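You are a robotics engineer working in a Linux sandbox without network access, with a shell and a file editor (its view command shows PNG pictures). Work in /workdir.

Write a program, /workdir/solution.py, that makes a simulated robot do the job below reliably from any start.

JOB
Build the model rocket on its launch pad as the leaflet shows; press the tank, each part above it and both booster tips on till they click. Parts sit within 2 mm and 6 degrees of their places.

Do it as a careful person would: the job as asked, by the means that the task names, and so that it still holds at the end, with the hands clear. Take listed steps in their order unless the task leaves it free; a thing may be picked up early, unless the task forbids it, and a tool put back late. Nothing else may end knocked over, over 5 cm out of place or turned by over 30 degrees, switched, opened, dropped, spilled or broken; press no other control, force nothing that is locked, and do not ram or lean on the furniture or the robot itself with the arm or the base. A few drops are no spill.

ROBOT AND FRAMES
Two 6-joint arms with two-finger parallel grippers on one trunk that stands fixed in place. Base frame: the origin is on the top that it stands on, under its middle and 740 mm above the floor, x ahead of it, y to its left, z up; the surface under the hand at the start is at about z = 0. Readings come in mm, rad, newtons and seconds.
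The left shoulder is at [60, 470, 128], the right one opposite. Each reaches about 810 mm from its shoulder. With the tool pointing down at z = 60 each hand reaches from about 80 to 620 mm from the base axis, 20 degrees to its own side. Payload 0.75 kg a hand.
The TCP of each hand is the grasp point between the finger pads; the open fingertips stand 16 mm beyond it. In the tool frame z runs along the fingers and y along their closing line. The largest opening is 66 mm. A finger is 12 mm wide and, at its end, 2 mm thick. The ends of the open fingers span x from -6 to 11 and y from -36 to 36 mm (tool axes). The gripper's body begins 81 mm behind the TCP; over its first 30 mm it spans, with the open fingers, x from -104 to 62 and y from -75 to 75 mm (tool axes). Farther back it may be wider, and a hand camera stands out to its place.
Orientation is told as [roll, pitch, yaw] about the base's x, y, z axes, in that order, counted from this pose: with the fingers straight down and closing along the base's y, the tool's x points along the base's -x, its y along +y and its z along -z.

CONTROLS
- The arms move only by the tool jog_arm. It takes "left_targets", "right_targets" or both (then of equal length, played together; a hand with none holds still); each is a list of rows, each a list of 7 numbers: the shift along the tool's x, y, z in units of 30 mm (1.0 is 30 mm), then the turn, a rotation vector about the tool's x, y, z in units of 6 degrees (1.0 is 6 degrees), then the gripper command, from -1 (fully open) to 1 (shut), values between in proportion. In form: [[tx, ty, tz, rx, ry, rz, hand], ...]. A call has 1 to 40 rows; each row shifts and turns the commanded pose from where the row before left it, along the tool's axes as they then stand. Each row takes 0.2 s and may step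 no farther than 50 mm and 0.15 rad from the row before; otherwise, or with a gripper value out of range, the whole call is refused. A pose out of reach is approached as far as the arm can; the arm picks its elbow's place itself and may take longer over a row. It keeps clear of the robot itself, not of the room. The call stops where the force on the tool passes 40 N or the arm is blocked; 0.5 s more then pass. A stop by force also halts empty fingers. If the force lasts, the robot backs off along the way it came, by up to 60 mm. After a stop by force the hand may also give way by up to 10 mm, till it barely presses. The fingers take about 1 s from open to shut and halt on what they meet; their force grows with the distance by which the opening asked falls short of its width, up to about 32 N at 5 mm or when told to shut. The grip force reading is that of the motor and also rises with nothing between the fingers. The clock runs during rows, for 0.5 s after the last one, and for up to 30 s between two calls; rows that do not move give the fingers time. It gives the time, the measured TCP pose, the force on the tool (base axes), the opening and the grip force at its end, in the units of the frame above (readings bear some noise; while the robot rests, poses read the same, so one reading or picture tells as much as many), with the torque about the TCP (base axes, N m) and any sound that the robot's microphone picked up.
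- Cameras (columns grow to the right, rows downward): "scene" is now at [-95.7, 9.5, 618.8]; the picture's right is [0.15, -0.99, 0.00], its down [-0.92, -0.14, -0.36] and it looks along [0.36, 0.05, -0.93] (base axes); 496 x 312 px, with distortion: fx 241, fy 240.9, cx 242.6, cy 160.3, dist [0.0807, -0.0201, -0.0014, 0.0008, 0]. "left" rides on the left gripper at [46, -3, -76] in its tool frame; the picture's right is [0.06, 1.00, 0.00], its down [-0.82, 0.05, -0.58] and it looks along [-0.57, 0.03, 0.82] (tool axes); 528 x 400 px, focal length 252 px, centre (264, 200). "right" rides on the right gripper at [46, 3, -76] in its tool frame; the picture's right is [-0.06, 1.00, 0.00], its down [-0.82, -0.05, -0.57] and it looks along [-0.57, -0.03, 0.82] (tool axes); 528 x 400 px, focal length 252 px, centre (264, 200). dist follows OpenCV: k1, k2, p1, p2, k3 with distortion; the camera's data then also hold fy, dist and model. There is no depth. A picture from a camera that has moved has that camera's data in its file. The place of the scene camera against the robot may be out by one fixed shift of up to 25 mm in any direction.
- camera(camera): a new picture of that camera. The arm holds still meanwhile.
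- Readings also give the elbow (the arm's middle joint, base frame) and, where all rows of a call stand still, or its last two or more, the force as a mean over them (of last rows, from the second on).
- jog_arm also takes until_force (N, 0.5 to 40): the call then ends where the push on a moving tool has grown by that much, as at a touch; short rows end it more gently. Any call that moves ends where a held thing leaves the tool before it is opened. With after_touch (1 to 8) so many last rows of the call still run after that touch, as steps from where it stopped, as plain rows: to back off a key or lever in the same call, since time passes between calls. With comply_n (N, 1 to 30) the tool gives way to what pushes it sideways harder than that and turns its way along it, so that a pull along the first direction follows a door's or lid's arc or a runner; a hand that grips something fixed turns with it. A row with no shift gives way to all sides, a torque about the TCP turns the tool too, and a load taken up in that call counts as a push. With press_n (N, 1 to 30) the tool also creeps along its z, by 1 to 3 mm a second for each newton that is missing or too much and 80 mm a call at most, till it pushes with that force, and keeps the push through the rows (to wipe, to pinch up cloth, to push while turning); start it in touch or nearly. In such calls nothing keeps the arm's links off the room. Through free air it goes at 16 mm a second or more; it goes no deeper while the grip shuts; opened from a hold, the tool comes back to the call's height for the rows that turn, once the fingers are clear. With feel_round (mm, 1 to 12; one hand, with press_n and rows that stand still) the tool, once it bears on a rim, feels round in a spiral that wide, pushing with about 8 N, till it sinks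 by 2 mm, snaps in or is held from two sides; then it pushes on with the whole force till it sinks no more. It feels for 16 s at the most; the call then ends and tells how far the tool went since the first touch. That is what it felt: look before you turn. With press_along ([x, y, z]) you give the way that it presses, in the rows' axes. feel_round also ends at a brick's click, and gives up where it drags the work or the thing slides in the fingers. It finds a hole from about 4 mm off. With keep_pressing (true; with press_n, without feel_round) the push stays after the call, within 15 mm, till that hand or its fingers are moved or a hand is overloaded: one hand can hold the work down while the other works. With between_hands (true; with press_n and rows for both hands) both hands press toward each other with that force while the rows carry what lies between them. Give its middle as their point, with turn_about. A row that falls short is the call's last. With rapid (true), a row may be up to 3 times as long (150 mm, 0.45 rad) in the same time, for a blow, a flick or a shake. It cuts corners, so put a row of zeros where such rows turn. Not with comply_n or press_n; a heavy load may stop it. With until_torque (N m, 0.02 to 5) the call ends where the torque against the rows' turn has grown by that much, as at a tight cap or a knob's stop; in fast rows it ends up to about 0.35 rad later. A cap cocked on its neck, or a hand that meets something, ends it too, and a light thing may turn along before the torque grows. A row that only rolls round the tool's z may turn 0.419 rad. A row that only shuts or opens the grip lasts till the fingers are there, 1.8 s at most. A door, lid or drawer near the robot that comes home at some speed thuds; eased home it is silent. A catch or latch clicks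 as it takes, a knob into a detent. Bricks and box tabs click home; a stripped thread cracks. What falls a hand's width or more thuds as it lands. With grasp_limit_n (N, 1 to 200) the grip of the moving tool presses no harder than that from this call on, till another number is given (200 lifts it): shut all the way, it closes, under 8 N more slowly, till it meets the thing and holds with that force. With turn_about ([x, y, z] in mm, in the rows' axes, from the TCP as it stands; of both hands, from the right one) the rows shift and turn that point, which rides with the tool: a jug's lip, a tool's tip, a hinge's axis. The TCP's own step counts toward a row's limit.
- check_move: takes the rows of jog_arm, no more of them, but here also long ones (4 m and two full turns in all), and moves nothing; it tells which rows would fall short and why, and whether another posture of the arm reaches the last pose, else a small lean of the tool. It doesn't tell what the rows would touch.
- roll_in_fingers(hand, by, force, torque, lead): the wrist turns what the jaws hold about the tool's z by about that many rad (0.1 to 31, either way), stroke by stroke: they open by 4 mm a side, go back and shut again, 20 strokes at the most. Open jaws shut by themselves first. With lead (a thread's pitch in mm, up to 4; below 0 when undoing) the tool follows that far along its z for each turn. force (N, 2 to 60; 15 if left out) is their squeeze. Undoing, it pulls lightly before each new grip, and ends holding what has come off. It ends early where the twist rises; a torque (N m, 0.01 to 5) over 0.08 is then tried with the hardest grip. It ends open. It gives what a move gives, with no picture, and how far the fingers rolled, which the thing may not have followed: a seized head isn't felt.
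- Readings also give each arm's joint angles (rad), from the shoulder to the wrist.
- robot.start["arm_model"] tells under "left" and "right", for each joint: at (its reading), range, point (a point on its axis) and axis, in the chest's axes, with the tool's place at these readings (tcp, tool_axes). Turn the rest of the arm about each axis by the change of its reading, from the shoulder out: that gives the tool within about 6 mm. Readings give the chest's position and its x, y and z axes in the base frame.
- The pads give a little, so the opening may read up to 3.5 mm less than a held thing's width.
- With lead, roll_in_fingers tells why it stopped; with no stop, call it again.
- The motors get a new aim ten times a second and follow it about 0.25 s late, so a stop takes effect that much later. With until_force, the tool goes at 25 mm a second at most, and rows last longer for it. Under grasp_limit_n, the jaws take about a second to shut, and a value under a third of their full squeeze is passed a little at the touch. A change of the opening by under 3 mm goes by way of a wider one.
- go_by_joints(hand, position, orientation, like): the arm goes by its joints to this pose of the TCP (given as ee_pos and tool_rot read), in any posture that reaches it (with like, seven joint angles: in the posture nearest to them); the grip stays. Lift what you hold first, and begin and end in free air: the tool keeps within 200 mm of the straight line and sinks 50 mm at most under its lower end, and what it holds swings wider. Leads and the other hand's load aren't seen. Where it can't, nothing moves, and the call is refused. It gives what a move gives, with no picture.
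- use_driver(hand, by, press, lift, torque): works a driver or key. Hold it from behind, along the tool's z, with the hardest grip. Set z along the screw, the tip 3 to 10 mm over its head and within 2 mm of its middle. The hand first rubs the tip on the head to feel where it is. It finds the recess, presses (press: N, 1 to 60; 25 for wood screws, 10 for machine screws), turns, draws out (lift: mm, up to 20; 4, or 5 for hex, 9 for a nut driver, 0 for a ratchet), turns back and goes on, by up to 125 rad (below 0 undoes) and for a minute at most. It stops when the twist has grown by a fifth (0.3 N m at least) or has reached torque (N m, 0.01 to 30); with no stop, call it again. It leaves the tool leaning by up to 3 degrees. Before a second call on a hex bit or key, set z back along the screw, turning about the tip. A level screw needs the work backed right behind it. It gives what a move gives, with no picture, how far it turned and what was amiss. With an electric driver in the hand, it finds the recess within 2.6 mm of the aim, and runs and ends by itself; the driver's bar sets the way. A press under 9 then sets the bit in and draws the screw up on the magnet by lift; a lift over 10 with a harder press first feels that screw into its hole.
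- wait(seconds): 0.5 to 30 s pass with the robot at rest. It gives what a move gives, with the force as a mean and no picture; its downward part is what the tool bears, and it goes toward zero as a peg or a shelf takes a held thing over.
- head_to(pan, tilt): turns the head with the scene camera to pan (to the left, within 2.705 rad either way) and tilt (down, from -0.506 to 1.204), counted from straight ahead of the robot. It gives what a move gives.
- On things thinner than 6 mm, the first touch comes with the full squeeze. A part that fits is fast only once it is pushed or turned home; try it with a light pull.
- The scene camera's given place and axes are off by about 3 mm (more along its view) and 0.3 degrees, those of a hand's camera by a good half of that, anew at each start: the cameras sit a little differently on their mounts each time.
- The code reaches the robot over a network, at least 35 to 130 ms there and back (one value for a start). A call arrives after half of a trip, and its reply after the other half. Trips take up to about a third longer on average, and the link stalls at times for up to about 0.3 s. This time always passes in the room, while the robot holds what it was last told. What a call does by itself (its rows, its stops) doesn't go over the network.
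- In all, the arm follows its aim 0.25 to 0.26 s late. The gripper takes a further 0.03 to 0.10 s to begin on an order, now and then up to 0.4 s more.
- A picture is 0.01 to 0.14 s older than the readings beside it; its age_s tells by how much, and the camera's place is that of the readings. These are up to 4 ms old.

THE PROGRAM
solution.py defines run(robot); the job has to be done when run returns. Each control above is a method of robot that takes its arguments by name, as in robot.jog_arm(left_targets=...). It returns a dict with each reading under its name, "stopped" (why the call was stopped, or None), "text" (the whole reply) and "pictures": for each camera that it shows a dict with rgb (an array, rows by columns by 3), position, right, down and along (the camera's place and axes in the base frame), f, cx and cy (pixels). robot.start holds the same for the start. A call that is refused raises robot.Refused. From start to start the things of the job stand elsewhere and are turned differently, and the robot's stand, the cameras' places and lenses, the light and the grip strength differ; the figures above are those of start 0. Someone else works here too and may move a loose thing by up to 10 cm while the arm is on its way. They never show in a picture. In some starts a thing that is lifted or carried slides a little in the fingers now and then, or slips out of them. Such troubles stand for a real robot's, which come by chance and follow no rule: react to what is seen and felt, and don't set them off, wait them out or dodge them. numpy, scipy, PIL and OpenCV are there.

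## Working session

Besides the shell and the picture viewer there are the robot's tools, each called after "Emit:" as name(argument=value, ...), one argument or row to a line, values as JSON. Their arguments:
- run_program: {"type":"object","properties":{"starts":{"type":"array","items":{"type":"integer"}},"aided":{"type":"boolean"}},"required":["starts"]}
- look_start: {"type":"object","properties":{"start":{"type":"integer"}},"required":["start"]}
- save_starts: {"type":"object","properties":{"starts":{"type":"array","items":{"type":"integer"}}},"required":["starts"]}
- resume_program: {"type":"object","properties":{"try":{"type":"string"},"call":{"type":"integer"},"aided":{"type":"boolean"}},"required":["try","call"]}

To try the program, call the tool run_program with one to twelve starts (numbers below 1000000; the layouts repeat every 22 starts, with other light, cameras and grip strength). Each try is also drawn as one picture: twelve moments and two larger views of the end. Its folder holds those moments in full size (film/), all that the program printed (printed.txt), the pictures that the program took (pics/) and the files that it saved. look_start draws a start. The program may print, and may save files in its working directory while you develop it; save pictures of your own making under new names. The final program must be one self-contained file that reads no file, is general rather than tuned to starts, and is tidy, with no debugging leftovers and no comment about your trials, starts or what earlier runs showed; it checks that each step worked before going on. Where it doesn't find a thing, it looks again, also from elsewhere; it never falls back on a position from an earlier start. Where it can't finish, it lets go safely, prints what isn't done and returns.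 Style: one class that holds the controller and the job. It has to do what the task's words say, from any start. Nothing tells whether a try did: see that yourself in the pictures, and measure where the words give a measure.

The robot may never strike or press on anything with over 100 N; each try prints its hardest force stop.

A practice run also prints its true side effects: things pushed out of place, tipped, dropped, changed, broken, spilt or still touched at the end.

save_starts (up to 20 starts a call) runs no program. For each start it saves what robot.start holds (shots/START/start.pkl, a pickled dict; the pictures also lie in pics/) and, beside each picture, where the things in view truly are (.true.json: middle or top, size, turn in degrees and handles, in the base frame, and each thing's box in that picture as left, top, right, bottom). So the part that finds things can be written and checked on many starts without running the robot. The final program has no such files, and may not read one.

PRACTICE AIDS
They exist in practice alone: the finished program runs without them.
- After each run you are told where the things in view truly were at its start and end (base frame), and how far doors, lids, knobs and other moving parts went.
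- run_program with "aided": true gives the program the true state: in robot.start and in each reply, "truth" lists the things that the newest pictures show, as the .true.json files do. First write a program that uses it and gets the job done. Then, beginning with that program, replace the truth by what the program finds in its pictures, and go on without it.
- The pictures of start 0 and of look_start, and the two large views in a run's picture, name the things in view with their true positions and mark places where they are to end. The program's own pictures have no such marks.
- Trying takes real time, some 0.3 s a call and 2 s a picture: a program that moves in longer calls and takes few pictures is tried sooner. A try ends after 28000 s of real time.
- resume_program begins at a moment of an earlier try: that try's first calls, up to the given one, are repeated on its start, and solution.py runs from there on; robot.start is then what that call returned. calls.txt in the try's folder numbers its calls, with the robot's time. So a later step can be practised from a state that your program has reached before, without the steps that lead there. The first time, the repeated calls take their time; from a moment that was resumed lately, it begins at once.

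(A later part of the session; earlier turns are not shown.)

```bash
cd /workdir; cat src/g_class2.py src/g_class3.py
```

```text
    # ------------------------------------------------------------------ keeping track of things

    def add_thing(self, kind):
        size = len(self.covariance)
        self.covariance = np.pad(self.covariance, (0, 6))
        self.things.append(Record(kind=kind, shape=SHAPES[kind], slots=slice(size, size + 6), frame=None, seen=False))
        return self.things[-1]

    def place_roughly(self, thing, frame, spread, turn, anchor=slice(0, 0), lever=np.zeros((6, 0))):
        """Forgets a thing's place but for this frame, whose error may follow that of an anchor."""
        thing.frame = frame
        self.covariance[thing.slots] = lever @ self.covariance[anchor]
        self.covariance[:, thing.slots] = self.covariance[thing.slots].T.copy()
        self.covariance[thing.slots, thing.slots] = lever @ self.covariance[anchor, anchor] @ lever.T
        self.loosen(thing, (spread, spread, 0.4, 0.004, 0.004, turn))

    def loosen(self, thing, spreads):
        self.covariance[thing.slots, thing.slots] += np.diag(np.square(spreads))

    def relative_jacobian(self, arm, thing):
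        """How the filter's errors move a thing as the arm's camera sees it."""
        tool, jacobian = true_tool(arm, arm.joints)
        result = np.zeros((6, len(self.covariance)))
        result[:, arm.slots] = -carried_to(thing.frame[:3, 3] - tool[:3, 3]) @ jacobian
        result[:, thing.slots] = np.eye(6)
        return result

    def relative_covariance(self, arm, thing):
        jacobian = self.relative_jacobian(arm, thing)
        return jacobian @ self.covariance @ jacobian.T + np.diag(np.square([0.8, 0.8, 0.8, 0.007, 0.007, 0.01]))

    def absorb(self, arm, thing, fit):
        """Updates the arms' errors and the things' places with an edge fit."""
        jacobian = self.relative_jacobian(arm, thing)
        lever = carried_to(fit.frame[:3, 3] - apply(fit.frame, thing.shape.middle))
        floor = lever @ np.diag(np.square([0.35, 0.35, 0.5, 0.008, 0.008, 0.008])) @ lever.T
        soften = np.linalg.inv(np.eye(6) + fit.information @ floor)
        information = soften @ fit.information
        pull = information @ twist_between(thing.frame, fit.frame) + soften @ fit.pull
        cross = self.covariance @ jacobian.T
        gain = cross @ np.linalg.inv(np.eye(6) + information @ jacobian @ cross)
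        change = gain @ pull
        self.covariance -= gain @ information @ cross.T
        self.covariance = (self.covariance + self.covariance.T) / 2
        self.scene_shift = self.scene_shift + change[SCENE_SLOTS]
        for each in self.arms:
            each.errors = each.errors + change[each.slots]
        for each in self.things:
            each.frame = nudge(each.frame, change[each.slots])
        thing.seen = True

    def hand_view(self, arm):
        return make_view(self.robot.camera(camera=arm.hand)["pictures"][arm.hand], self.tool(arm) @ arm.camera)

    def aim_view(self, arm, view, target):
        """Places the view by the newest estimates and lists what may hide the target in it."""
        tool = self.tool(arm)
        view.frame = tool @ arm.camera
        if arm.held is not None:
            arm.held.frame = tool @ arm.grip
        near = [thing for thing in self.things
                if thing is not target and length(thing.frame[:2, 3] - target.frame[:2, 3]) < 150]
        view.blockers = [(fingers_shape(self.width(arm)), tool, 2.0)]
        view.blockers += [(thing.shape, thing.frame, 1.0) for thing in near]

    def locate(self, arm, view, thing, radius=130):
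        """Finds a thing in the view, where it was or within a radius; tells whether that worked."""
        self.aim_view(arm, view, thing)
        covariance, fits = self.relative_covariance(arm, thing), []
        if covariance[5, 5] < 0.2 ** 2 or thing.kind in ROUND_KINDS:
            fits.append(best_fit(view, thing.shape, thing.frame, covariance))
        if radius and not any(is_good(view, thing.shape, fit, 0.58) for fit in fits):
            wide = covariance + np.diag(np.square([4, 4, 0, 0, 0, 0]))
            wide[5], wide[:, 5], wide[5, 5] = 0, 0, 0.12 ** 2
            for start in self.guesses(view, thing, radius):
                fits.append(best_fit(view, thing.shape, start, wide))
                if fits[-1].score > 0.8:
                    break
        fits = [fit for fit in fits if is_good(view, thing.shape, fit, 0.55)]
        if not fits:
            return False
        best = max(fits, key=lambda fit: fit.score - length(fit.frame[:2, 3] - thing.frame[:2, 3]) / 1500
                   - 0.1 * thing.seen * abs(yaw_between(thing.frame, fit.frame)))
        twist, yaw = twist_between(thing.frame, best.frame), yaw_between(thing.frame, best.frame)
        if abs(yaw) > 0.3 or twist[:2] @ np.linalg.solve(covariance[:2, :2], twist[:2]) > 14:
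            self.place_roughly(thing, nudge(thing.frame, np.r_[twist[:2], 0, 0, 0, yaw]), 40, 0.5)
        self.absorb(arm, thing, best)
        return True

    def guesses(self, view, thing, radius):
        """Frames near a thing's last place where the colours suit it, the least turned first."""
        shape, (x, y, _) = thing.shape, apply(thing.frame, thing.shape.middle)
        others = [other for other in self.things if other is not thing and other.kind != "rack"]
        masks = without(view, [(other.shape, other.frame) for other in others if other.kind != thing.kind])
        masks["black"] = np.maximum(masks["black"], 0.75 * masks["grey"])
        by_outline = thing.kind in ("fin", "tank")
        rest = shift(-thing.frame[:3, 3] * (1, 1, 0)) @ thing.frame
        rests = [turned @ rest for turned in turned_frames(24 if by_outline else 1)]
        frames = []
        for score, frame in colour_search(view, masks, shape, rests, (x - radius, x + radius, y - radius, y + radius)):
            centre = apply(frame, shape.middle)
            taken = any(other.kind == thing.kind and length(apply(other.frame, shape.middle) - centre) < 22
                        for other in others)
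            if score > 0.3 and not taken and length(centre[:2] - (x, y)) < 1.4 * radius:
                frames.append(frame)
        if thing.kind in ("pad", "tail"):
            return [frame @ upright(yaw=yaw * DEG) for frame in frames[:1] for yaw in sorted(range(-80, 81, 20), key=abs)]
        return frames[:4]

    def check_grip(self, arm, view):
        """Measures how the held part sits in the fingers; tells whether it is still there."""
        thing, tool = arm.held, self.tool(arm)
        if self.width(arm) < 0.5 * PARTS[thing.kind].width:
            return False
        self.aim_view(arm, view, thing)
        del view.blockers[1:]
        spread = carried_to(tool[:3, :3] @ (arm.first_grip[:3, 3] - PINCH)) @ np.kron(np.eye(2), tool[:3, :3])
        firm, slid = (best_fit(view, thing.shape, tool @ arm.first_grip, spread @ np.diag(np.square(spreads)) @ spread.T)
                      for spreads in ((1.2, 1.8, 1.2, 0.012, 0.02, 0.03), (4, 1.8, 6, 0.02, 0.15, 0.05)))
        fit = slid if slid.score > firm.score + 0.05 else firm
        if not is_good(view, thing.shape, fit, 0.5):
            return False
        thing.frame, arm.grip = fit.frame, inverse(tool) @ fit.frame
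        if fit is slid:
            arm.first_grip = arm.grip
        return True

    # ------------------------------------------------------------------------------ the survey

    def scene_view(self):
        """A picture of the scene camera, with all but the table masked out."""
        picture = self.robot.camera(camera="scene")["pictures"]["scene"]
        view = make_view(picture, shift(self.scene_shift) @ camera_frame(picture))
        masks = colour_masks(view)
        table = cv2.erode((masks["table"] > 0.5).astype(np.uint8), np.ones((5, 5)))
        on_table = np.zeros(table.shape, np.float32)
        fill_outline(on_table, cv2.findNonZero(table), 1)
        for mask in masks.values():
            mask *= cv2.dilate(on_table, np.ones((5, 5)))
        return view

    def place_from_scene(self, view, thing, frame):
        """Places a thing where the scene camera shows it, tied to that camera's unknown shift."""
        sight = frame[:3, 3] - view.frame[:3, 3]
        lever = np.zeros((6, 3))
        lever[:2] = np.c_[np.eye(2), -sight[:2] / sight[2]]
        self.place_roughly(thing, frame, 6, 0.08 if thing.kind in ("rack", "tank") else 0.5, SCENE_SLOTS, lever)
        thing.seen = False

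    def survey(self):
        """Finds everything roughly with the scene camera."""
        view = self.scene_view()
        searches = [("leaflet", LEAFLET_FOOT, [upright(yaw=yaw * DEG) for yaw in range(-48, 49, 4)]),
                    ("pad", SHAPES["pad"], turned_frames(1)), ("tank", SHAPES["tank"], turned_frames(15, np.pi)),
                    ("rack", FULL_RACK, turned_frames(45)), ("stand", SHAPES["stand"], turned_frames(15, np.pi))]
        searches += [(kind, SHAPES[kind], turned_frames(1))
                     for kind in ("tail", "booster", "booster", "upper stage", "nose", "adapter", "tip", "tip")]
        for kind, shape, rests in searches:
            masks = without(view, [(thing.shape, thing.frame) for thing in self.things])
            score, frame = colour_search(view, masks, shape, rests, TABLE_AREA)[0]
            thing = self.add_thing(kind)
            self.place_from_scene(view, thing, frame)
            for offset in RACK_PLACES if kind == "rack" else ():
                self.place_roughly(self.add_thing("fin"), frame @ shift(offset), 2, 0.02,
                                   thing.slots, carried_to(frame[:3, :3] @ offset))
        self.rocket = next(thing for thing in self.things if thing.kind == "pad")

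    # -------------------------------------------------------------------------------- planning

    def reach_cost(self, arm, tool, rise):
        """The strain of holding the tool here and `rise` above, or infinity if out of reach."""
        joints, spare = backward(arm, tool)
        above, spare_above = backward(arm, shift(UP * rise) @ tool)
        spare = min(spare, spare_above)
        if spare < 8 or not (self.within_limits(arm, joints) and self.within_limits(arm, above)):
            return np.inf
        slant = np.arccos(np.clip(-tool[2, 2], -1, 1))
        return (2 * max(1 - spare / 70, 0) ** 2 + 0.08 * joints[5] ** 2 + 3 * max(abs(joints[5]) - 2.7, 0)
                + 2.5 * slant ** 2 + 0.5 * joints[3] ** 2)

    def best_turn(self, arm, kind, frame, grasp, rise, opening, bound=np.inf):
        """Of the turns in which a part looks the same, the best to hold it in: (cost, frame)."""
        frames = [frame @ turned for turned in turned_frames(PARTS[kind].symmetry)]
        costs = [self.reach_cost(arm, each @ grasp, rise) for each in frames]
        best = (np.inf, None)
        for index in np.argsort(costs):
            if costs[index] >= min(best[0], bound):
                break
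            tool = frames[index] @ grasp
            gap = min(self.clearance(arm, joints_for(arm, shift(UP * up) @ tool)[0], opening) for up in (0, rise / 2))
            cost = costs[index] + max(7 - gap, 0) ** 2 / 8
            if cost < best[0]:
                best = (cost, frames[index])
        return best

    def working_opening(self, kind):
        return min(PARTS[kind].width + 20, FULL_OPENING)

    def plan_for(self, thing, seat, arms):
        """The best arm and grasp to take a part to a seat."""
        kind, best = thing.kind, Record(cost=np.inf)
        for lean in LEANS:
            for arm in arms:
                for turn in PARTS[kind].turns:
                    grasp = grasp_frame(kind, turn, lean)
                    cost = 3 * (kind == "fin" and turn == 180) + 0.3 * arm.parked
                    pick, frame = self.best_turn(arm, kind, thing.frame, grasp, 40, self.working_opening(kind), best.cost - cost)
                    if cost + pick < best.cost:
                        cost += pick
                        cost += self.best_turn(arm, kind, self.rocket.frame @ seat, grasp, PARTS[kind].entry + 15,
                                               PARTS[kind].width + 10, best.cost - cost)[0]
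                        if cost < best.cost:
                            best = Record(cost=cost, arm=arm, thing=thing, seat=seat, grasp=inverse(thing.frame) @ frame @ grasp)
        return best

    def free_seats(self, kind):
        return [seat for seat in PARTS[kind].seats if not any(np.allclose(seat, each.seat) for each in self.mounted)]

    def plan(self, kind):
        """The next part of a kind with its seat, chosen so that the others can follow."""
        things, seats = [thing for thing in self.things if thing.kind == kind], self.free_seats(kind)
        plans = [[self.plan_for(thing, seat, self.arms) for seat in seats] for thing in things]
        rows, columns = linear_sum_assignment([[min(plan.cost, 1e3) for plan in row] for row in plans])
        return min((plans[row][column] for row, column in zip(rows, columns)), key=lambda plan: plan.cost)
```

```bash
cd /workdir; cat src/g_class4.py; cat dev/harness.py
```

```text
    # --------------------------------------------------------------------------------- the job

    def look_at(self, arm, thing, tool):
        self.travel(arm, tool)
        return self.locate(arm, self.hand_view(arm), thing)

    def overview(self, arm, thing, distance, yaws, tilt=25):
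        """The least awkward frame from which the camera sees a thing from that far."""
        middle, options = apply(thing.frame, thing.shape.middle), []
        for yaw in yaws:
            for lean in (0, 15, 30, 45, -15):
                turn = rot(UP * yaw) @ rot((0, -lean * DEG, 0)) @ TOOL_DOWN
                sight = turn @ rot((0, -tilt * DEG, 0)) @ UP
                tool = pose(turn, middle - distance * sight - turn @ arm.camera[:3, 3])
                cost = self.reach_cost(arm, tool, 0) + 2 * abs(wrap(yaw - yaws[0]))
                if cost < np.inf:
                    cost += max(20 - self.clearance(arm, joints_for(arm, tool)[0], arm.opening), 0) ** 2 / 30
                options.append((cost, tool))
        return min(options, key=lambda option: option[0])[1]

    def calibrate(self, arm):
        """Looks at the pad from three sides, which shows the errors of the arm's joints."""
        toward = self.rocket.frame[:2, 3] - arm.shoulder[:2]
        for turn, distance in ((0.0, 230), (-1.3, 200), (1.3, 200)):
            yaw = np.arctan2(toward[1], toward[0]) + turn
            self.look_at(arm, self.rocket, self.overview(arm, self.rocket, distance, yaw + np.array([0, 0.4, -0.4]), 30))
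        arm.calibrated = True

    def pick(self, plan):
        arm, thing = plan.arm, plan.thing
        arm.opening = FULL_OPENING
        tool = thing.frame @ plan.grasp
        yaw = np.arctan2(-tool[0, 1], tool[1, 1])
        if not self.look_at(arm, thing, self.overview(arm, thing, 200, yaw + np.array([0, 0.5, -0.5, 1.2, -1.2]))):
            raise RuntimeError(f"the {thing.kind} is not to be seen")
        rise = thing.shape.height - PARTS[thing.kind].hold[2] + 20
        for _ in range(3):
            plan, before = self.plan_for(thing, plan.seat, [arm]), thing.frame
            if not self.look_at(arm, thing, shift(UP * rise) @ thing.frame @ plan.grasp):
                raise RuntimeError(f"the {thing.kind} is not to be seen")
            if length(thing.frame[:3, 3] - before[:3, 3]) < 8:
                break
        arm.opening = self.working_opening(thing.kind)
        self.settle(arm, shift(UP * (rise - 6)) @ thing.frame @ plan.grasp, 2.5)
        self.settle(arm, thing.frame @ plan.grasp, 1.2)
        self.set_opening(arm, 0)
        grip = inverse(self.tool(arm)) @ thing.frame
        arm.held = thing
        arm.grip = arm.first_grip = shift((0, -apply(grip, PARTS[thing.kind].hold)[1], 0)) @ grip
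        self.glide(arm, shift(UP * 25) @ self.tool(arm))
        return plan

    def base_of(self, kind, seat):
        bases = [each for each in self.mounted if each.kind == PARTS[kind].base]
        return min(bases, key=lambda each: length(each.seat[:3, 3] - seat[:3, 3]), default=None)

    def refit(self, arm, view, member, spreads):
        """Fits one mounted part by itself; gives its frame on the pad, or None if it doesn't show."""
        self.aim_view(arm, view, self.rocket)
        view.blockers += [(SHAPES[each.kind], self.rocket.frame @ each.frame, 0.3)
                          for each in self.mounted if each is not member]
        shape = SHAPES[member.kind]
        fit = best_fit(view, shape, self.rocket.frame @ member.frame, np.diag(np.square(spreads)))
        return inverse(self.rocket.frame) @ fit.frame if is_good(view, shape, fit, 0.55) else None

    def place(self, plan):
        arm, thing = plan.arm, plan.thing
        kind, entry, base = thing.kind, PARTS[thing.kind].entry, self.base_of(thing.kind, plan.seat)
        seat = inverse(self.rocket.frame) @ self.best_turn(
            arm, kind, self.rocket.frame @ plan.seat, inverse(arm.grip), entry + 15, PARTS[kind].width + 10)[1]

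        def tool_at(height):
            play = np.eye(4) if base is None else base.frame @ inverse(base.seat)
            return self.rocket.frame @ shift(UP * height) @ play @ seat @ inverse(arm.grip)

        def look(radius):
            view = self.hand_view(arm)
            if not self.check_grip(arm, view):
                raise RuntimeError(f"the {kind} is not in the fingers")
            if not self.locate(arm, view, self.rocket, radius):
                return False
            frame = base and self.refit(arm, view, base, (0.8, 0.8, 0.3, 0.003, 0.003, 0.02))
            if frame is not None:
                base.frame = upright(*frame[:2, 3], base.seat[2, 3], np.arctan2(frame[1, 0], frame[0, 0]))
            return True

        above = max(entry + 22, self.rocket.shape.height + 12 - seat[2, 3])
        for _ in range(3):
            before = self.rocket.frame
            sides = [tool_at(above) @ shift((-8, y, 0)) for y in ((0,) if kind == "fin" else (65, -65))]
            self.travel(arm, min(sides, key=lambda tool: self.reach_cost(arm, tool, 0)
                                 + max(15 - self.clearance(arm, joints_for(arm, tool)[0], PARTS[kind].width), 0)))
            if look(130) and length(self.rocket.frame[:3, 3] - before[:3, 3]) < 10:
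                break
        self.glide(arm, tool_at(above))
        for aside in SEARCH:
            self.settle(arm, tool_at(entry + 8), 1.5, arm.grip[:3, 3])
            look(0)
            if self.insert(arm, lambda height: shift(aside) @ tool_at(height), kind):
                break
        else:
            raise RuntimeError(f"the {kind} does not go on")
        self.set_opening(arm, PARTS[kind].width + 12)
        arm.held = None
        self.glide(arm, shift(UP * (thing.shape.height - PARTS[kind].hold[2] + 25)) @ self.tool(arm))
        self.set_opening(arm, FULL_OPENING)
        self.things = [each for each in self.things if each is not thing]
        self.mounted.append(Record(kind=kind, seat=plan.seat, frame=plan.seat))
        self.rocket.shape = joined([(SHAPES["pad"], np.eye(4))] + [(SHAPES[each.kind], each.frame) for each in self.mounted])
        view = self.hand_view(arm)
        self.locate(arm, view, self.rocket)
        self.refit(arm, view, self.mounted[-1], (1.5, 1.5, 3, 0.03, 0.03, 0.03))

    def press(self, arm, force):
        """Presses the held part straight down from where it is; no force leaves it at rest there."""
        arm.push, arm.direction = force, np.zeros(6)
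        aim = forward(arm, motor_aim(arm, arm.goal, arm.direction))[0]
        return self.send(arm, [nudge(arm.command, twist_between(arm.command, aim) / 2), aim])

    def insert(self, arm, tool_at, kind):
        """Lowers the held part onto its seat and presses it home; tells whether it got there."""
        entry, foot = PARTS[kind].entry, arm.grip[:3, 3]

        def miss():
            result = apply(self.tool(arm), foot) - apply(tool_at(0), foot)
            print("  ins", kind, arm.push, result.round(1), (twist_between(tool_at(0), self.tool(arm))[3:] / DEG).round(1), self.readings[f"{arm.hand}_wrist_force"], "snap" in self.heard)
            return result

        self.settle(arm, tool_at(entry + 3.5), 0.8, foot)
        self.heard, height, bias = "", entry + 3.5, arm.bias
        self.loosen(self.rocket, (1, 1, 0, 0, 0, 0.02))
        now = miss()
        while height > entry - 3:
            height -= 2 if length(now[:2]) < 0.9 else 1
            self.glide(arm, tool_at(height))
            now = miss()
            self.trim(arm, tool_at(now[2]))
        for force in (6, 10):
            if now[2] > entry - 2.5:
                self.press(arm, force)
                now = miss()
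        arm.goal, arm.push = arm.joints, 0
        if now[2] > entry - 2.5:
            arm.bias = bias
            self.glide(arm, shift(UP * 8) @ self.tool(arm))
            return False
        if now[2] > 8:
            self.glide(arm, shift(now * (1, 1, 0)) @ tool_at(2), step=8)
            now = miss()
        for force in (8, 13, 18, 23, 28, 33) if PARTS[kind].clicks else (8,):
            arm.goal = arm.joints if force == 8 else arm.goal
            if not self.press(arm, force) or "snap" in self.heard:
                break
            miss()
        miss()
        arm.goal = arm.joints
        self.press(arm, 0)
        miss()
        return True

    def mount(self, kind):
        plan = self.plan(kind)
        if not plan.arm.calibrated:
            self.calibrate(plan.arm)
            plan = self.plan(kind)
        self.place(self.pick(plan))

    def begin(self):
        for arm in self.arms:
            self.travel(arm, None)
        self.call("head_to", pan=0.0, tilt=1.2)
        self.survey()

    def build(self):
        if self.rocket is None:
            self.begin()
        for kind in [kind for kind, each in PARTS.items() for _ in each.seats][len(self.mounted):]:
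            self.mount(kind)
        for arm in self.arms:
            self.travel(arm, None)


def run(robot):
    cv2.setNumThreads(1)
    RocketBuilder(robot).build()


# ======== dev harness (not part of the final program)
import pickle as _pk, time as _time, traceback as _tb, copy as _copy, os as _os
np.set_printoptions(suppress=True, linewidth=200, precision=2)
_LOG = []; _N = [0]; _F = open("trace.txt", "w", buffering=1); _T = [0.0]
def note(*a): print(f"[{_N[0]} t{_T[0]:.0f}]", *a, file=_F)
_print = print
def print(*a, **k):
    if "file" in k: return _print(*a, **k)
    note(*a)
    if not str(a[0]).startswith(" "): _print(*a)
class _Proxy:
    def __init__(s, r): s._r = r; s.start = r.start; s.Refused = r.Refused
    def __getattr__(s, name):
        def f(**k):
            try: o = getattr(s._r, name)(**k)
            except s._r.Refused as e:
                _N[0] += 1; note("REFUSED", name, str(e)[:300]); raise
            _N[0] += 1; _T[0] = o.get("time", _T[0])
            d = dict(o)
            if "pictures" in d: d["pictures"] = {c: {**p, "rgb": cv2.imencode(".png", p["rgb"])[1]} for c, p in d["pictures"].items()}
            _LOG.append(("call", _N[0], name, k, d))
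            extra = [l for l in o["text"].split("\n") if any(w in l for w in ("heard", "out of reach", "stopp", "left the", "slip"))]
            if o.get("stopped") or extra: note("!", name, o.get("stopped"), [l[:250] for l in extra])
            return o
        return f
_C = []; _is_good = is_good; _best_fit = best_fit
def best_fit(view, shape, expected, covariance):
    fit = _best_fit(view, shape, expected, covariance)
    _C.append(f"{fit.score:.2f}/{fit.matched:.0f}/{colour_share(view, shape, fit.frame):.2f}"); return fit
def _deg(T): return np.r_[T[:3, 3], rotvec(T[:3, :3]) / DEG].round(1)
class _Dev(RocketBuilder):
    def _rec(s, what, arm, view, thing, ok, **k):
        _LOG.append(("fit", _N[0], what, dict(kind=thing.kind, mounted=[(m.kind, m.frame.copy()) for m in s.mounted], frame=thing.frame.copy(), cam=s.tool(arm) @ arm.camera, tool=s.tool(arm), hand=arm.hand, width=s.width(arm), ok=ok, joints=arm.joints, errors=arm.errors, fit=s.__dict__.get("_fit"), cam0=view.frame.copy(), held=None if arm.held is None else (arm.held.kind, arm.grip.copy()), **k)))
    def absorb(s, arm, thing, fit):
        s._fit = fit; s._inn = twist_between(thing.frame, fit.frame) * [1, 1, 1, 1 / DEG, 1 / DEG, 1 / DEG]
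        RocketBuilder.absorb(s, arm, thing, fit)
    def locate(s, arm, view, thing, *a, **k):
        _C.clear(); s._inn = None; t = _time.process_time(); before = thing.frame
        ok = RocketBuilder.locate(s, arm, view, thing, *a, **k)
        note("  locate", arm.hand[0], thing.kind, ok, _deg(thing.frame), "moved %.1f" % length(thing.frame[:3, 3] - before[:3, 3]), "inn", None if s._inn is None else s._inn.round(1), *_C[:5], "best %.2f" % s._fit.score if ok else "", "%.1fs" % (_time.process_time() - t))
        s._rec("locate", arm, view, thing, ok); return ok
    def check_grip(s, arm, view, *a, **k):
        _C.clear(); thing = arm.held; g = arm.grip
        ok = RocketBuilder.check_grip(s, arm, view, *a, **k)
        h = PARTS[thing.kind].hold
        note("  grip", thing.kind, ok, "w", s.width(arm), "hold", (apply(arm.grip, h) - PINCH).round(1), "axis", (arm.grip[:2, 2] / DEG).round(1), "chg", (apply(arm.grip, (0, 0, 0)) - apply(g, (0, 0, 0))).round(1), (rotvec(arm.grip[:3, :3] @ g[:3, :3].T) / DEG).round(1), *_C)
        s._rec("grip", arm, view, thing, ok); return ok
    def refit(s, arm, view, member, spreads):
        _C.clear(); f = RocketBuilder.refit(s, arm, view, member, spreads)
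        note("  refit", member.kind, None if f is None else (twist_between(member.seat, f) * [1, 1, 1, 1 / DEG, 1 / DEG, 1 / DEG]).round(1), *_C); return f
    def settle(s, arm, target, tolerance, point=PINCH):
        n = _N[0]; r = RocketBuilder.settle(s, arm, target, tolerance, point)
        note("  settle", tolerance, _N[0] - n, (apply(s.tool(arm), point) - apply(target, point)).round(1), "bias", (arm.bias * 1000).round()); return r
    def plan(s, kind, *a, **k):
        t = _time.process_time(); p = RocketBuilder.plan(s, kind, *a, **k)
        if p.cost < np.inf: note("plan", kind, p.arm.hand, "cost %.1f" % p.cost, "at", p.thing.frame[:3, 3].round(), "lean", round(np.arcsin(np.clip(p.grasp[2, 0], -1, 1)) / DEG), "%.1fs" % (_time.process_time() - t))
        return p
    def mount(s, kind, *a, **k):
        st = {k: v for k, v in s.__dict__.items() if k not in ("robot", "readings") and not k.startswith("_")}
        _pk.dump(st, open(f"state_{_N[0]}.pkl", "wb")); note("==== step", len(s.mounted), kind, "cpu %.0f" % _time.process_time())
        return RocketBuilder.mount(s, kind, *a, **k)
def run(robot):
    cv2.setNumThreads(1); r = _Proxy(robot)
    if RESUME:
        b = _Dev.__new__(_Dev); b.__dict__.update(_pk.load(open(f"/workdir/runs/{RESUME[0]}/state_{RESUME[1]}.pkl", "rb"))); b.robot = r; _N[0] = RESUME[1]
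        b.readings = {}
        for e in _pk.load(open(f"/workdir/runs/{RESUME[0]}/log.pkl", "rb")):
            if e[0] == "call" and e[1] <= RESUME[1]: b.readings.update(e[4])
        _LOG.append(("call", _N[0], "resume", {}, {k: v for k, v in b.readings.items() if k != "pictures"}))
        for t in b.things: t.shape = joined([(SHAPES["pad"], np.eye(4))] + [(SHAPES[m.kind], m.frame) for m in b.mounted]) if t is b.rocket and b.mounted else SHAPES[t.kind]
    else: b = _Dev(r)
    try: b.build()
    except Exception: note(_tb.format_exc()); _print(_tb.format_exc()[-150:])
    finally:
        note("errors", *[(a.errors * np.r_[np.full(12, 1 / DEG), 1, 1, 1, np.full(3, 1 / DEG)]).round(1) for a in b.arms], "cpu %.0f" % _time.process_time())
        _pk.dump(_LOG, open("log.pkl", "wb"))
```

```bash
cd /workdir; cut -c1-210 runs/012_start0/trace.txt | grep -v settle | sed -n 1,400p | awk '/==== step 5/{f=1} f' | head -170
```

```text
[163 t263] ==== step 5 tank cpu 45
[163 t263] plan tank right cost 3.3 at [  20. -205.    0.] lean 0 0.2s
[166 t276]   locate r tank True [  26.4 -203.9   -0.     0.     0.    89.9] moved 6.4 inn [ 6.3  1.3 -0.3 -0.1 -0.   6.1] 0.81/380/0.66 best 0.81 0.5s
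[168 t279]   locate r tank True [  26.2 -204.2   -0.     0.     0.    90. ] moved 0.4 inn [-0.3 -0.2  0.   0.  -0.  -0.1] 0.80/344/0.70 best 0.80 0.4s
[174 t292]   grip tank True w 50.5 hold [-0.1 -0.5  1.6] axis [-0.2  0.2] chg [-0.1 -0.5  1.2] [0.  0.2 4.4] 0.77/273/0.87 0.67/236/0.86
[174 t292]   locate r pad True [136.7 -11.6  -0.   -0.   -0.   90.3] moved 0.2 inn [ 0.5 -0.2  0.3  0.2  0.1  0.2] 0.81/455/0.98 best 0.81 0.3s
[174 t292]   refit tail [-0.1  0.   0.   0.  -0.1  0.4] 0.84/192/1.00
[177 t296]   grip tank True w 50.5 hold [-0.1 -0.6  1.6] axis [-0.2  0.2] chg [ 0. -0.  0.] [ 0. -0. -0.] 0.77/273/0.84 0.77/273/0.84
[177 t296]   locate r pad True [137.  -11.8  -0.   -0.1  -0.   90.5] moved 0.4 inn [-0.4 -0.3 -0.6  0.   0.1  0.2] 0.86/247/1.00 best 0.86 0.2s
[177 t296]   refit tail [-0.1  0.   0.  -0.  -0.1  0.4] 0.89/45/1.00
[178 t297]   ins tank 0 [-0.4  0.  14.3] [ 0.1 -0.1  0.2] [2.5, 15.1, 0.2] False
[179 t298]   ins tank 0 [-0.2  1.2 14.1] [ 0.4 -0.  -0. ] [0.0, 3.6, 0.5] False
[180 t300]   ins tank 0 [-1.  -1.8 11.1] [-0.4  0.2 -0. ] [-1.5, -0.2, 2.4] False
[181 t300]   ins tank 0 [ 0.3  0.6 10.2] [ 0.1 -0.1 -0. ] [1.3, 1.1, 2.0] False
[182 t301]   ins tank 0 [0.1 0.3 7.4] [ 0.1 -0.  -0.1] [1.0, 3.2, 2.3] False
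[183 t302]   ins tank 0 [-0.  -1.   6.8] [-0.2  0.  -0.1] [-1.2, -5.7, -0.2] False
[184 t303]   ins tank 8 [ 0.1 -1.   5. ] [-0.2  0.  -0.1] [0.6, 2.0, 5.0] False
[185 t304]   ins tank 13 [-0.1 -1.9  2.2] [-0.4  0.  -0.1] [0.4, 2.5, 3.7] False
[186 t305] ! jog_arm None ['heard: snap']
[186 t305]   ins tank 18 [-0.  -0.9  0.8] [-0.3  0.  -0.1] [0.0, -2.3, 5.7] True
[187 t306]   ins tank 0 [-0.1 -0.6  0.9] [-0.3  0.   0. ] [1.2, 3.9, 0.4] True
[191 t311]   locate r pad True [136.7 -12.3  -0.   -0.   -0.   90.7] moved 0.7 inn [-0.5 -0.5  0.5  0.2  0.1  0.2] 0.81/629/0.97 best 0.81 0.5s
[191 t311]   refit tank [-0.2 -0.1  0.4 -0.2 -0.1  0.1] 0.81/345/0.81
[191 t311] ==== step 6 booster cpu 50
[191 t311] plan booster left cost 1.8 at [-44. 303.   0.] lean 0 3.3s
[194 t325]   locate l booster True [-50.  296.1   0.   -0.   -0.    0.5] moved 8.9 inn [-5.5 -7.6  0.6 -0.1 -0.3  0.3] 0.86/161/0.85 best 0.86 0.4s
[196 t328]   locate l booster True [-49.9 296.5   0.1   0.   -0.1   5.1] moved 0.4 inn [ 0.4  0.9  0.4  0.1 -0.   2. ] 0.81/127/0.89 best 0.81 0.3s
[203 t340]   grip booster True w 25.6 hold [-1.   0.8 -1.1] axis [0.1 1.3] chg [ 0.1 -0.9  0.1] [1.2 0.2 0. ] 0.82/119/0.86 0.81/119/0.86
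[203 t340]   locate l pad True [136.3 -12.2  -0.   -0.   -0.   90.7] moved 0.2 inn [-0.3 -0.2 -0.2 -0.  -0.1  0.1] 0.82/565/0.99 best 0.82 0.4s
[203 t340]   refit tank [-0.1 -0.1 -0.1 -0.   0.1  0.1] 0.81/201/0.79
[206 t344]   grip booster True w 25.6 hold [-1.1  0.8 -0.9] axis [-0.   1.2] chg [0.1 0.2 0.2] [-0.2  0.1 -0. ] 0.79/115/0.84 0.79/115/0.84
[206 t344]   locate l pad True [136.4 -12.1  -0.   -0.   -0.   90.7] moved 0.1 inn [ 0.1 -0.1  0.   0.  -0.  -0. ] 0.84/354/1.00 best 0.84 0.2s
[206 t344]   refit tank None 0.80/71/0.44
[208 t347]   ins booster 0 [ 0.1  0.5 73.5] [ 0.1  0.  -0.1] [1.2, -14.9, 3.1] False
[209 t348]   ins booster 0 [-1.8  1.5 71.4] [ 0.1  0.4 -0. ] [1.3, -11.1, 2.5] False
[210 t349]   ins booster 0 [-0.6  0.1 70.1] [-0.   0.2  0.1] [-1.1, 9.1, -2.4] False
[211 t350]   ins booster 0 [ 2.1  0.5 67.1] [ 0.1 -0.3  0.3] [1.2, 3.7, 0.8] False
[212 t351]   ins booster 0 [-1.1 -0.5 66.6] [ 0.1  0.3 -0.1] [-1.0, 5.2, -1.2] False
[213 t352]   ins booster 0 [-0.7 -0.7 66.1] [-0.2  0.1 -0.2] [2.6, -13.5, 2.0] False
[214 t355]   ins booster 0 [ 1.  -1.   1.6] [-0.1 -0.4 -0. ] [1.3, -0.7, 3.8] False
[215 t356]   ins booster 8 [ 0.8 -0.6  0.3] [-0.1 -0.4 -0. ] [1.1, -7.3, 8.4] False
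[215 t356]   ins booster 8 [ 0.8 -0.6  0.3] [-0.1 -0.4 -0. ] [1.1, -7.3, 8.4] False
[216 t356]   ins booster 0 [1.3 0.  0.3] [ 0.1 -0.6 -0.1] [0.0, -4.8, 0.4] False
[220 t360]   locate l pad True [136.8 -12.3  -0.   -0.   -0.   90.1] moved 0.4 inn [ 0.5 -0.3  0.  -0.  -0.  -0.6] 0.77/678/0.99 best 0.77 0.7s
[220 t360]   refit booster [-0.7 -0.3  0.4  0.1 -0.   0. ] 0.75/103/0.99
[220 t360] ==== step 7 booster cpu 60
[220 t360] plan booster left cost 1.9 at [248. 138.   0.] lean -10 1.0s
[222 t365]   locate l booster True [249.6 139.6   0.   -0.    0.    0.4] moved 2.1 inn [ 1.2  1.7  0.  -0.2  0.1  0.5] 0.79/149/0.92 best 0.79 0.3s
[224 t368]   locate l booster True [249.4 139.8   0.1  -0.    0.   -0.1] moved 0.2 inn [-0.4  0.4  0.4 -0.1 -0.  -0.4] 0.84/150/0.86 best 0.84 0.4s
[231 t379]   grip booster True w 25.4 hold [0.3 0.8 0.4] axis [-10.    0.7] chg [-0.2  0.2 -0.3] [ 0.4  0.  -0.4] 0.83/130/0.82 0.83/131/0.81
[231 t379]   locate l pad True [136.8 -12.3  -0.   -0.   -0.   90. ] moved 0.1 inn [-0.5  0.4 -0.8  0.1  0.1 -0.2] 0.81/263/0.95 best 0.81 0.3s
[231 t379]   refit tank None 0.79/132/0.48
[234 t383]   grip booster True w 25.4 hold [0.3 0.8 0.4] axis [-10.2   0.6] chg [0.2 0.  0. ] [-0.   0.2  0. ] 0.79/124/0.60 0.79/124/0.60
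[234 t383]   locate l pad True [136.8 -12.2  -0.   -0.   -0.   90. ] moved 0.0 inn [ 0.   0.3  0.5  0.2 -0.1 -0.1] 0.80/180/1.00 best 0.80 0.3s
[234 t383]   refit tank [-0.2  0.   0.   0.  -0.1  0.1] 0.79/68/0.97
[235 t385]   ins booster 0 [ 0.6 -0.2 73.7] [-0.3 -0.1 -0.1] [3.7, -17.9, 3.9] False
[236 t386]   ins booster 0 [-0.7  2.4 67.8] [ 0.8  0.2 -0.1] [-1.7, 16.4, -6.0] False
[237 t387]   ins booster 0 [-0.7 -0.5 70.6] [-0.3 -0.  -0. ] [1.5, -6.1, -0.6] False
[238 t388]   ins booster 0 [ 0.8 -1.2 70.4] [-0.4 -0.2 -0.1] [-0.9, 8.4, -1.0] False
[239 t389]   ins booster 0 [ 0.   1.7 63.1] [ 0.5 -0.  -0.1] [0.2, -3.4, 2.9] False
[240 t390]   ins booster 0 [-0.3 -0.2 66.7] [ 0. -0.  0.] [0.2, -1.2, -4.3] False
[241 t392]   ins booster 0 [-0.5 -1.1  1.9] [-0.2  0.2  0.1] [-0.8, 0.9, 4.1] False
[242 t393]   ins booster 8 [-0.4 -0.9  0.3] [-0.2  0.2  0.1] [0.2, -1.4, 4.5] False
[242 t393]   ins booster 8 [-0.4 -0.9  0.3] [-0.2  0.2  0.1] [0.2, -1.4, 4.5] False
[243 t394]   ins booster 0 [-0.1 -0.7  0.4] [-0.2  0.1  0.1] [-0.3, 4.0, -2.9] False
[247 t398]   locate l pad True [136.7 -12.2  -0.   -0.   -0.   89.7] moved 0.1 inn [-0.2  0.2 -0.   0.1  0.1 -0.3] 0.74/185/1.00 best 0.74 0.6s
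[247 t398]   refit booster [-0.6 -0.5 -0.1 -0.2 -0.  -0. ] 0.79/77/0.97
[247 t398] ==== step 8 tip cpu 66
[247 t398] plan tip left cost 0.7 at [320. 158.   0.] lean 0 3.3s
[249 t407]   locate l tip True [315.6 160.7   0.   -0.    0.   -0. ] moved 5.4 inn [-5.   2.5  0.3 -0.1  0.  -0. ] 0.84/55/1.00 best 0.84 0.3s
[251 t410]   locate l tip True [315.5 160.9   0.   -0.    0.   -0.1] moved 0.3 inn [-0.2  0.3 -0.2 -0.   0.  -0.1] 0.87/57/1.00 best 0.87 0.3s
[257 t420]   grip tip True w 26.1 hold [0.4 0.8 1.7] axis [-0.4  0.1] chg [0.  0.8 0.4] [0.  0.5 0. ] 0.79/28/1.00 0.79/28/1.00
[257 t420]   locate l pad True [136.6 -12.4  -0.   -0.   -0.1  89.7] moved 0.1 inn [-0.3 -0.4 -0.   0.2  0.2 -0. ] 0.77/443/0.98 best 0.77 0.5s
[257 t420]   refit booster [-0.5 -0.5  0.1 -0.  -0.   0. ] 0.78/126/0.98
[261 t425]   grip tip True w 26.1 hold [0.4 0.8 1.7] axis [-0.5  0.1] chg [ 0.  0. -0.] [0.  0.1 0. ] 0.76/27/1.00 0.78/28/1.00
[261 t425]   locate l pad True [136.7 -12.3  -0.   -0.   -0.1  89.7] moved 0.1 inn [ 0.5 -0.2  0.5 -0.2 -0.1  0.1] 0.77/408/0.97 best 0.77 0.4s
[261 t425]   refit booster [-0.7 -0.3  0.  -0.  -0.1  0. ] 0.76/44/0.96
[266 t431]   ins tip 0 [-0.1 -0.2 11.2] [0.1 0.2 0.2] [-0.5, -0.9, -4.3] False
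[267 t432]   ins tip 0 [ 0.1 -0.5 12. ] [-0.4  0.2 -0.1] [1.8, -12.6, 1.4] False
[268 t433]   ins tip 0 [1.1 1.4 8.6] [-0.1 -0.2 -0.2] [1.0, -2.1, 3.4] False
[269 t434]   ins tip 0 [-0.5  0.6  7.9] [ 0.2 -0.1 -0.3] [-0.2, 10.9, -1.3] False
[270 t435]   ins tip 0 [0.2 0.6 6.3] [ 0.1 -0.1  0. ] [-1.4, 4.3, 2.2] False
[271 t436]   ins tip 6 [0.1 0.7 6.3] [0.1 0.  0. ] [1.0, -2.4, 3.2] False
[272 t437]   ins tip 10 [-0.2  1.4  5.2] [0.5 0.  0. ] [-0.9, 1.5, 6.1] False
[273 t438]   ins tip 8 [-0.4  2.6  5. ] [ 0.9  0.1 -0. ] [-1.6, 6.1, 2.6] False
[274 t439]   ins tip 13 [-0.2  3.9  1.5] [1.7 0.2 0. ] [-1.4, 5.2, 3.8] False
[275 t440] ! jog_arm None ['heard: snap']
[275 t440]   ins tip 18 [-0.2  3.8 -0.3] [1.7 0.2 0.1] [-1.0, 3.2, 8.9] True
[276 t441]   ins tip 0 [-0.6  4.6  0. ] [2.  0.2 0.1] [-1.7, 2.4, -3.3] True
[280 t444]   locate l pad True [136.8 -12.1  -0.   -0.   -0.1  89.6] moved 0.3 inn [ 0.5  0.   0.  -0.2 -0.2 -0.1] 0.77/709/0.98 best 0.77 0.5s
[280 t444]   refit tip [-0.4  0.2  1.6  0.3 -1.  -0. ] 0.79/51/1.00
[280 t444] ==== step 9 tip cpu 75
[280 t444] plan tip left cost 1.1 at [315. 250.   0.] lean -10 0.7s
[282 t449]   locate l tip True [313.2 253.4   0.   -0.    0.    0. ] moved 3.3 inn [-1.6  3.1  0.2 -0.   0.   0. ] 0.84/55/1.00 best 0.84 0.3s
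[284 t452]   locate l tip True [313.3 253.3   0.   -0.    0.    0. ] moved 0.1 inn [ 0.2 -0.3  0.2  0.   0.1  0. ] 0.88/57/1.00 best 0.88 0.3s
[291 t463]   grip tip True w 25.7 hold [-0.4  0.7  0. ] axis [-11.    0.1] chg [0.8 0.7 0.2] [ 0.1  1.3 -0.1] 0.81/30/1.00 0.83/31/1.00
[291 t463]   locate l pad True [136.7 -12.2  -0.   -0.   -0.1  89.5] moved 0.0 inn [-0.1  0.3 -0.1  0.1 -0.1 -0.3] 0.75/349/0.98 best 0.75 0.3s
[291 t463]   refit booster [-0.7 -0.2 -0.  -0.1  0.1 -0. ] 0.80/111/0.84
[295 t468]   grip tip True w 25.6 hold [-0.4  0.8  0. ] axis [-11.1   0.1] chg [ 0.  0. -0.] [ 0.1  0.1 -0.1] 0.81/30/1.00 0.84/31/1.00
[295 t468]   locate l pad True [136.7 -12.3  -0.   -0.   -0.1  89.6] moved 0.1 inn [-0.2  0.5 -0.7  0.3  0.1  0.2] 0.76/95/1.00 best 0.76 0.2s
[295 t468]   refit booster None 0.80/12/1.00
[297 t470]   ins tip 0 [ 0.2  0.2 11.8] [ 0.1  0.1 -0.1] [2.8, -10.1, 2.6] False
[298 t471]   ins tip 0 [0.2 0.4 8.2] [ 0.1 -0.1  0.4] [3.5, -15.2, 1.5] False
[299 t472]   ins tip 0 [-0.4 -0.3  7.5] [-0.1 -0.   0.2] [1.3, -12.2, 2.9] False
[300 t473]   ins tip 0 [-0.4 -0.6  6.8] [-0.2  0.  -0.3] [0.6, -2.8, 5.8] False
[301 t474]   ins tip 0 [-0.2 -0.7  6.1] [-0.3  0.  -0.2] [0.2, -5.9, 6.9] False
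[302 t475]   ins tip 6 [-0.4  0.8  5.1] [ 0.1  0.  -0.2] [-0.3, -0.6, 3.2] False
[303 t476]   ins tip 8 [-0.5  1.6  4. ] [ 0.3  0.1 -0.2] [-0.6, 2.9, 2.9] False
[304 t477] ! jog_arm None ['heard: snap']
[304 t477]   ins tip 13 [-0.5  2.6  1.2] [ 0.8  0.1 -0.2] [-0.4, 2.1, 5.9] True
[305 t478]   ins tip 0 [-0.7  3.2  2.2] [ 1.1  0.2 -0.2] [-1.6, 9.5, -3.8] True
[309 t482]   locate l pad True [136.5 -12.   -0.   -0.   -0.1  89.4] moved 0.3 inn [-0.   0.3  0.7 -0.  -0.1 -0.2] 0.77/217/1.00 best 0.77 0.6s
[309 t482]   refit tip [ 0.5  0.1  1.2  0.2 -0.5 -0. ] 0.84/43/1.00
[309 t482] ==== step 10 adapter cpu 80
[309 t482] plan adapter left cost 0.7 at [298. -44.   0.] lean -10 1.3s
[311 t487]   locate l adapter True [303.9 -42.8  -0.1   0.1  -0.    0.3] moved 5.8 inn [ 6.1  2.  -0.5  0.3 -0.   0.3] 0.81/185/1.00 best 0.81 0.4s
[313 t490]   locate l adapter True [303.6 -42.4  -0.1   0.1   0.    0.7] moved 0.5 inn [-0.4  0.7 -1.1  0.4  0.3  0. ] 0.84/194/1.00 best 0.84 0.4s
[323 t504]   grip adapter True w 49.6 hold [ 1.1  0.7 -1.1] axis [-11.    1.2] chg [-0.6  0.5 -0.7] [ 1.   0.7 -1.1] 0.77/150/1.00 0.77/149/1.00
[323 t504]   locate l pad True [135.5 -12.    0.2  -0.1  -0.   89.4] moved 0.6 inn [-0.6 -0.9  0.2 -0.1 -0.   0. ] 0.76/425/1.00 best 0.76 0.5s
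[323 t504]   refit tank [-0.3  0.  -0.   0.   0.1  0.1] 0.79/194/0.96
[328 t509]   grip adapter True w 49.9 hold [ 1.1  0.6 -1.2] axis [-10.9   1.1] chg [-0.   0.  -0.1] [-0.1 -0.1  0.1] 0.78/152/1.00 0.78/153/1.00
[328 t509]   locate l pad True [135.5 -12.    0.2  -0.1  -0.   89.5] moved 0.1 inn [ 0.2  0.   0.1 -0.1  0.1  0.1] 0.74/296/0.99 best 0.74 0.4s
[328 t509]   refit tank [-0.  -0.1  0.1 -0.  -0.   0.1] 0.82/94/1.00
[330 t512]   ins adapter 0 [-0.4  0.3 11.3] [ 0.4  0.2 -0. ] [-3.4, 10.5, -3.2] False
[331 t513]   ins adapter 0 [ 1.1 -1.1 13.1] [-0.4  0.  -0.1] [1.7, -14.2, 3.0] False
[332 t514]   ins adapter 0 [ 1.1 -0.5 11.2] [-0.1 -0.2  0.4] [2.6, -11.5, 1.0] False
[333 t515]   ins adapter 0 [-1.2 -0.1  8.1] [-0.1  0.  -0.1] [1.3, -7.3, 2.3] False
[334 t516]   ins adapter 0 [-1.9  1.3  9.3] [ 0.5  0.1 -0.4] [-2.8, 7.5, -1.2] False
[335 t517]   ins adapter 0 [ 0.8 -1.   7.9] [-0.2  0.2  0. ] [0.7, -3.0, 3.3] False
[336 t518]   ins adapter 0 [ 0.3 -0.8  7.5] [-0.1 -0.   0.3] [1.6, -2.8, 2.6] False
[337 t519]   ins adapter 6 [-0.2  0.6  7.2] [0.3 0.1 0.2] [-0.7, 0.0, 1.7] False
[338 t520]   ins adapter 10 [-0.2  1.2  6.7] [0.5 0.1 0.2] [0.2, -1.6, 4.2] False
[342 t523]   grip adapter True w 49.6 hold [ 1.1  0.6 -1.2] axis [-10.8   1. ] chg [-0.  0.  0.] [-0.1 -0.1  0.1] 0.78/151/1.00 0.78/152/1.00
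[342 t523]   locate l pad True [135.6 -12.1   0.2  -0.1  -0.   89.6] moved 0.1 inn [ 0.  -0.1 -0.3  0.   0.   0.2] 0.74/305/0.98 best 0.74 0.3s
[342 t523]   refit tank [-0.1 -0.1  0.1 -0.1 -0.1  0.2] 0.85/98/1.00
[343 t525]   ins adapter 0 [ 0.1  0.2 12.4] [ 0.   0.  -0.2] [1.7, -1.0, 3.9] False
[344 t526]   ins adapter 0 [0.  0.4 7.4] [-0.   0.1  0.2] [1.5, -3.5, 3.3] False
[345 t527]   ins adapter 0 [-0.4  1.2  7.5] [0.2 0.1 0.1] [-1.9, 10.5, -3.1] False
[346 t528]   ins adapter 0 [ 0.2 -0.5  7. ] [ 0.1 -0.   0.1] [-1.9, 12.2, -2.0] False
[347 t529]   ins adapter 0 [ 0.2 -0.5  6.7] [-0.3 -0.1 -0.1] [4.0, -14.0, 2.6] False
[348 t530]   ins adapter 6 [-0.   0.1  5.3] [-0.3 -0.1  0. ] [1.7, -7.7, 7.2] False
[349 t531]   ins adapter 8 [0.  0.1 4.7] [-0.3 -0.1  0. ] [1.8, -6.8, 8.6] False
[350 t532]   ins adapter 13 [0.  0.4 4.3] [-0.2 -0.1  0.1] [0.5, -1.5, 10.1] False
[351 t533] ! jog_arm None ['heard: snap']
[351 t533]   ins adapter 18 [-0.2  1.9  0.7] [0.3 0.  0.1] [1.3, -6.0, 13.2] True
[352 t534]   ins adapter 0 [-0.5  1.8  0.8] [ 0.2  0.1 -0. ] [-1.7, 2.3, -0.8] True
[356 t537]   locate l pad True [135.5 -11.9   0.2  -0.1  -0.   89.6] moved 0.2 inn [-0.   0.7  0.6  0.3 -0.  -0.1] 0.78/548/0.99 best 0.78 0.7s
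[356 t537]   refit adapter [-0.6  0.5 -0.6  0.7 -0.3  0. ] 0.79/161/1.00
[356 t537] ==== step 11 upper stage cpu 89
[356 t537] plan upper stage right cost 0.3 at [ 237. -127.    0.] lean 0 0.2s
[359 t548]   locate r upper stage True [ 242.3 -125.1   -0.    -0.    -0.    -1. ] moved 5.3 inn [ 5.3  1.9 -0.4 -0.3 -0.1 -1. ] 0.83/141/1.00 best 0.83 0.3s
[361 t550]   locate r upper stage True [ 242.1 -125.4   -0.    -0.    -0.    -2. ] moved 0.3 inn [ 0.  -0.5 -0.1  0.1 -0.  -0.5] 0.82/136/1.00 best 0.82 0.3s
[369 t562]   grip upper stage True w 35.9 hold [ 0.8 -0.6  0.5] axis [-0.2  0.1] chg [ 0.2 -0.7  0.1] [ 0.2  0.1 -0. ] 0.79/117/0.99 0.79/117/0.99
[369 t562]   locate r pad True [135.2 -12.5   0.2  -0.1  -0.   89.8] moved 0.5 inn [-1.1 -0.8  1.1  0.2  0.2  0.4] 0.79/664/0.99 best 0.79 0.8s
[369 t562]   refit adapter [-0.  -0.7 -0.4  0.2 -0.1 -0. ] 0.81/165/1.00
[372 t566]   grip upper stage True w 35.9 hold [ 0.8 -0.5  0.4] axis [-0.2 -0.1] chg [ 0.   0.1 -0.1] [-0.2 -0.   0. ] 0.82/123/1.00 0.83/124/1.00
[372 t566]   locate r pad True [135.2 -12.7   0.2  -0.1  -0.   89.8] moved 0.2 inn [ 0.9 -0.1  0.2 -0.   0.1 -0.1] 0.82/493/1.00 best 0.82 0.5s
[372 t566]   refit adapter [ 0.3 -0.4  0.2  0.   0.1 -0. ] 0.84/53/1.00
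[373 t568]   ins upper stage 0 [-0.2  0.4 12.7] [-0.   0.1  0. ] [2.4, 13.9, 3.4] False
[374 t569]   ins upper stage 0 [-1.1  0.3 10.4] [-0.1  0.1  0.2] [2.5, 16.0, 4.4] False
[375 t570]   ins upper stage 0 [-0.6  0.7  9.7] [0.3 0.  0.1] [1.4, 9.1, 1.0] False
[376 t571]   ins upper stage 0 [0.5 0.2 7.3] [ 0.1 -0.3  0.1] [0.2, 3.0, 1.0] False
[377 t572]   ins upper stage 0 [ 0.1 -0.   4.3] [ 0.1 -0.1  0.2] [0.6, 5.1, 4.1] False
[378 t573]   ins upper stage 8 [-0.2 -0.9  1.3] [-0.2 -0.   0. ] [-0.6, 1.0, 2.8] False
[379 t574] ! jog_arm None ['heard: snap']
[379 t574]   ins upper stage 13 [-0.4 -0.5  0.3] [-0.2 -0.   0. ] [0.9, 4.1, 8.6] True
[380 t575]   ins upper stage 0 [-0.4 -0.8  0.3] [-0.2 -0.   0. ] [0.1, -0.6, -1.8] True
[384 t580]   locate r pad True [135.3 -13.1   0.2  -0.1  -0.   89.9] moved 0.3 inn [ 0.1 -0.4  0.6  0.  -0.   0.1] 0.78/664/0.99 best 0.78 0.9s
[384 t580]   refit upper stage [-0.4  0.2 -0.3  0.3  0.9 -0. ] 0.80/116/1.00
[384 t580] ==== step 12 nose cpu 95
```

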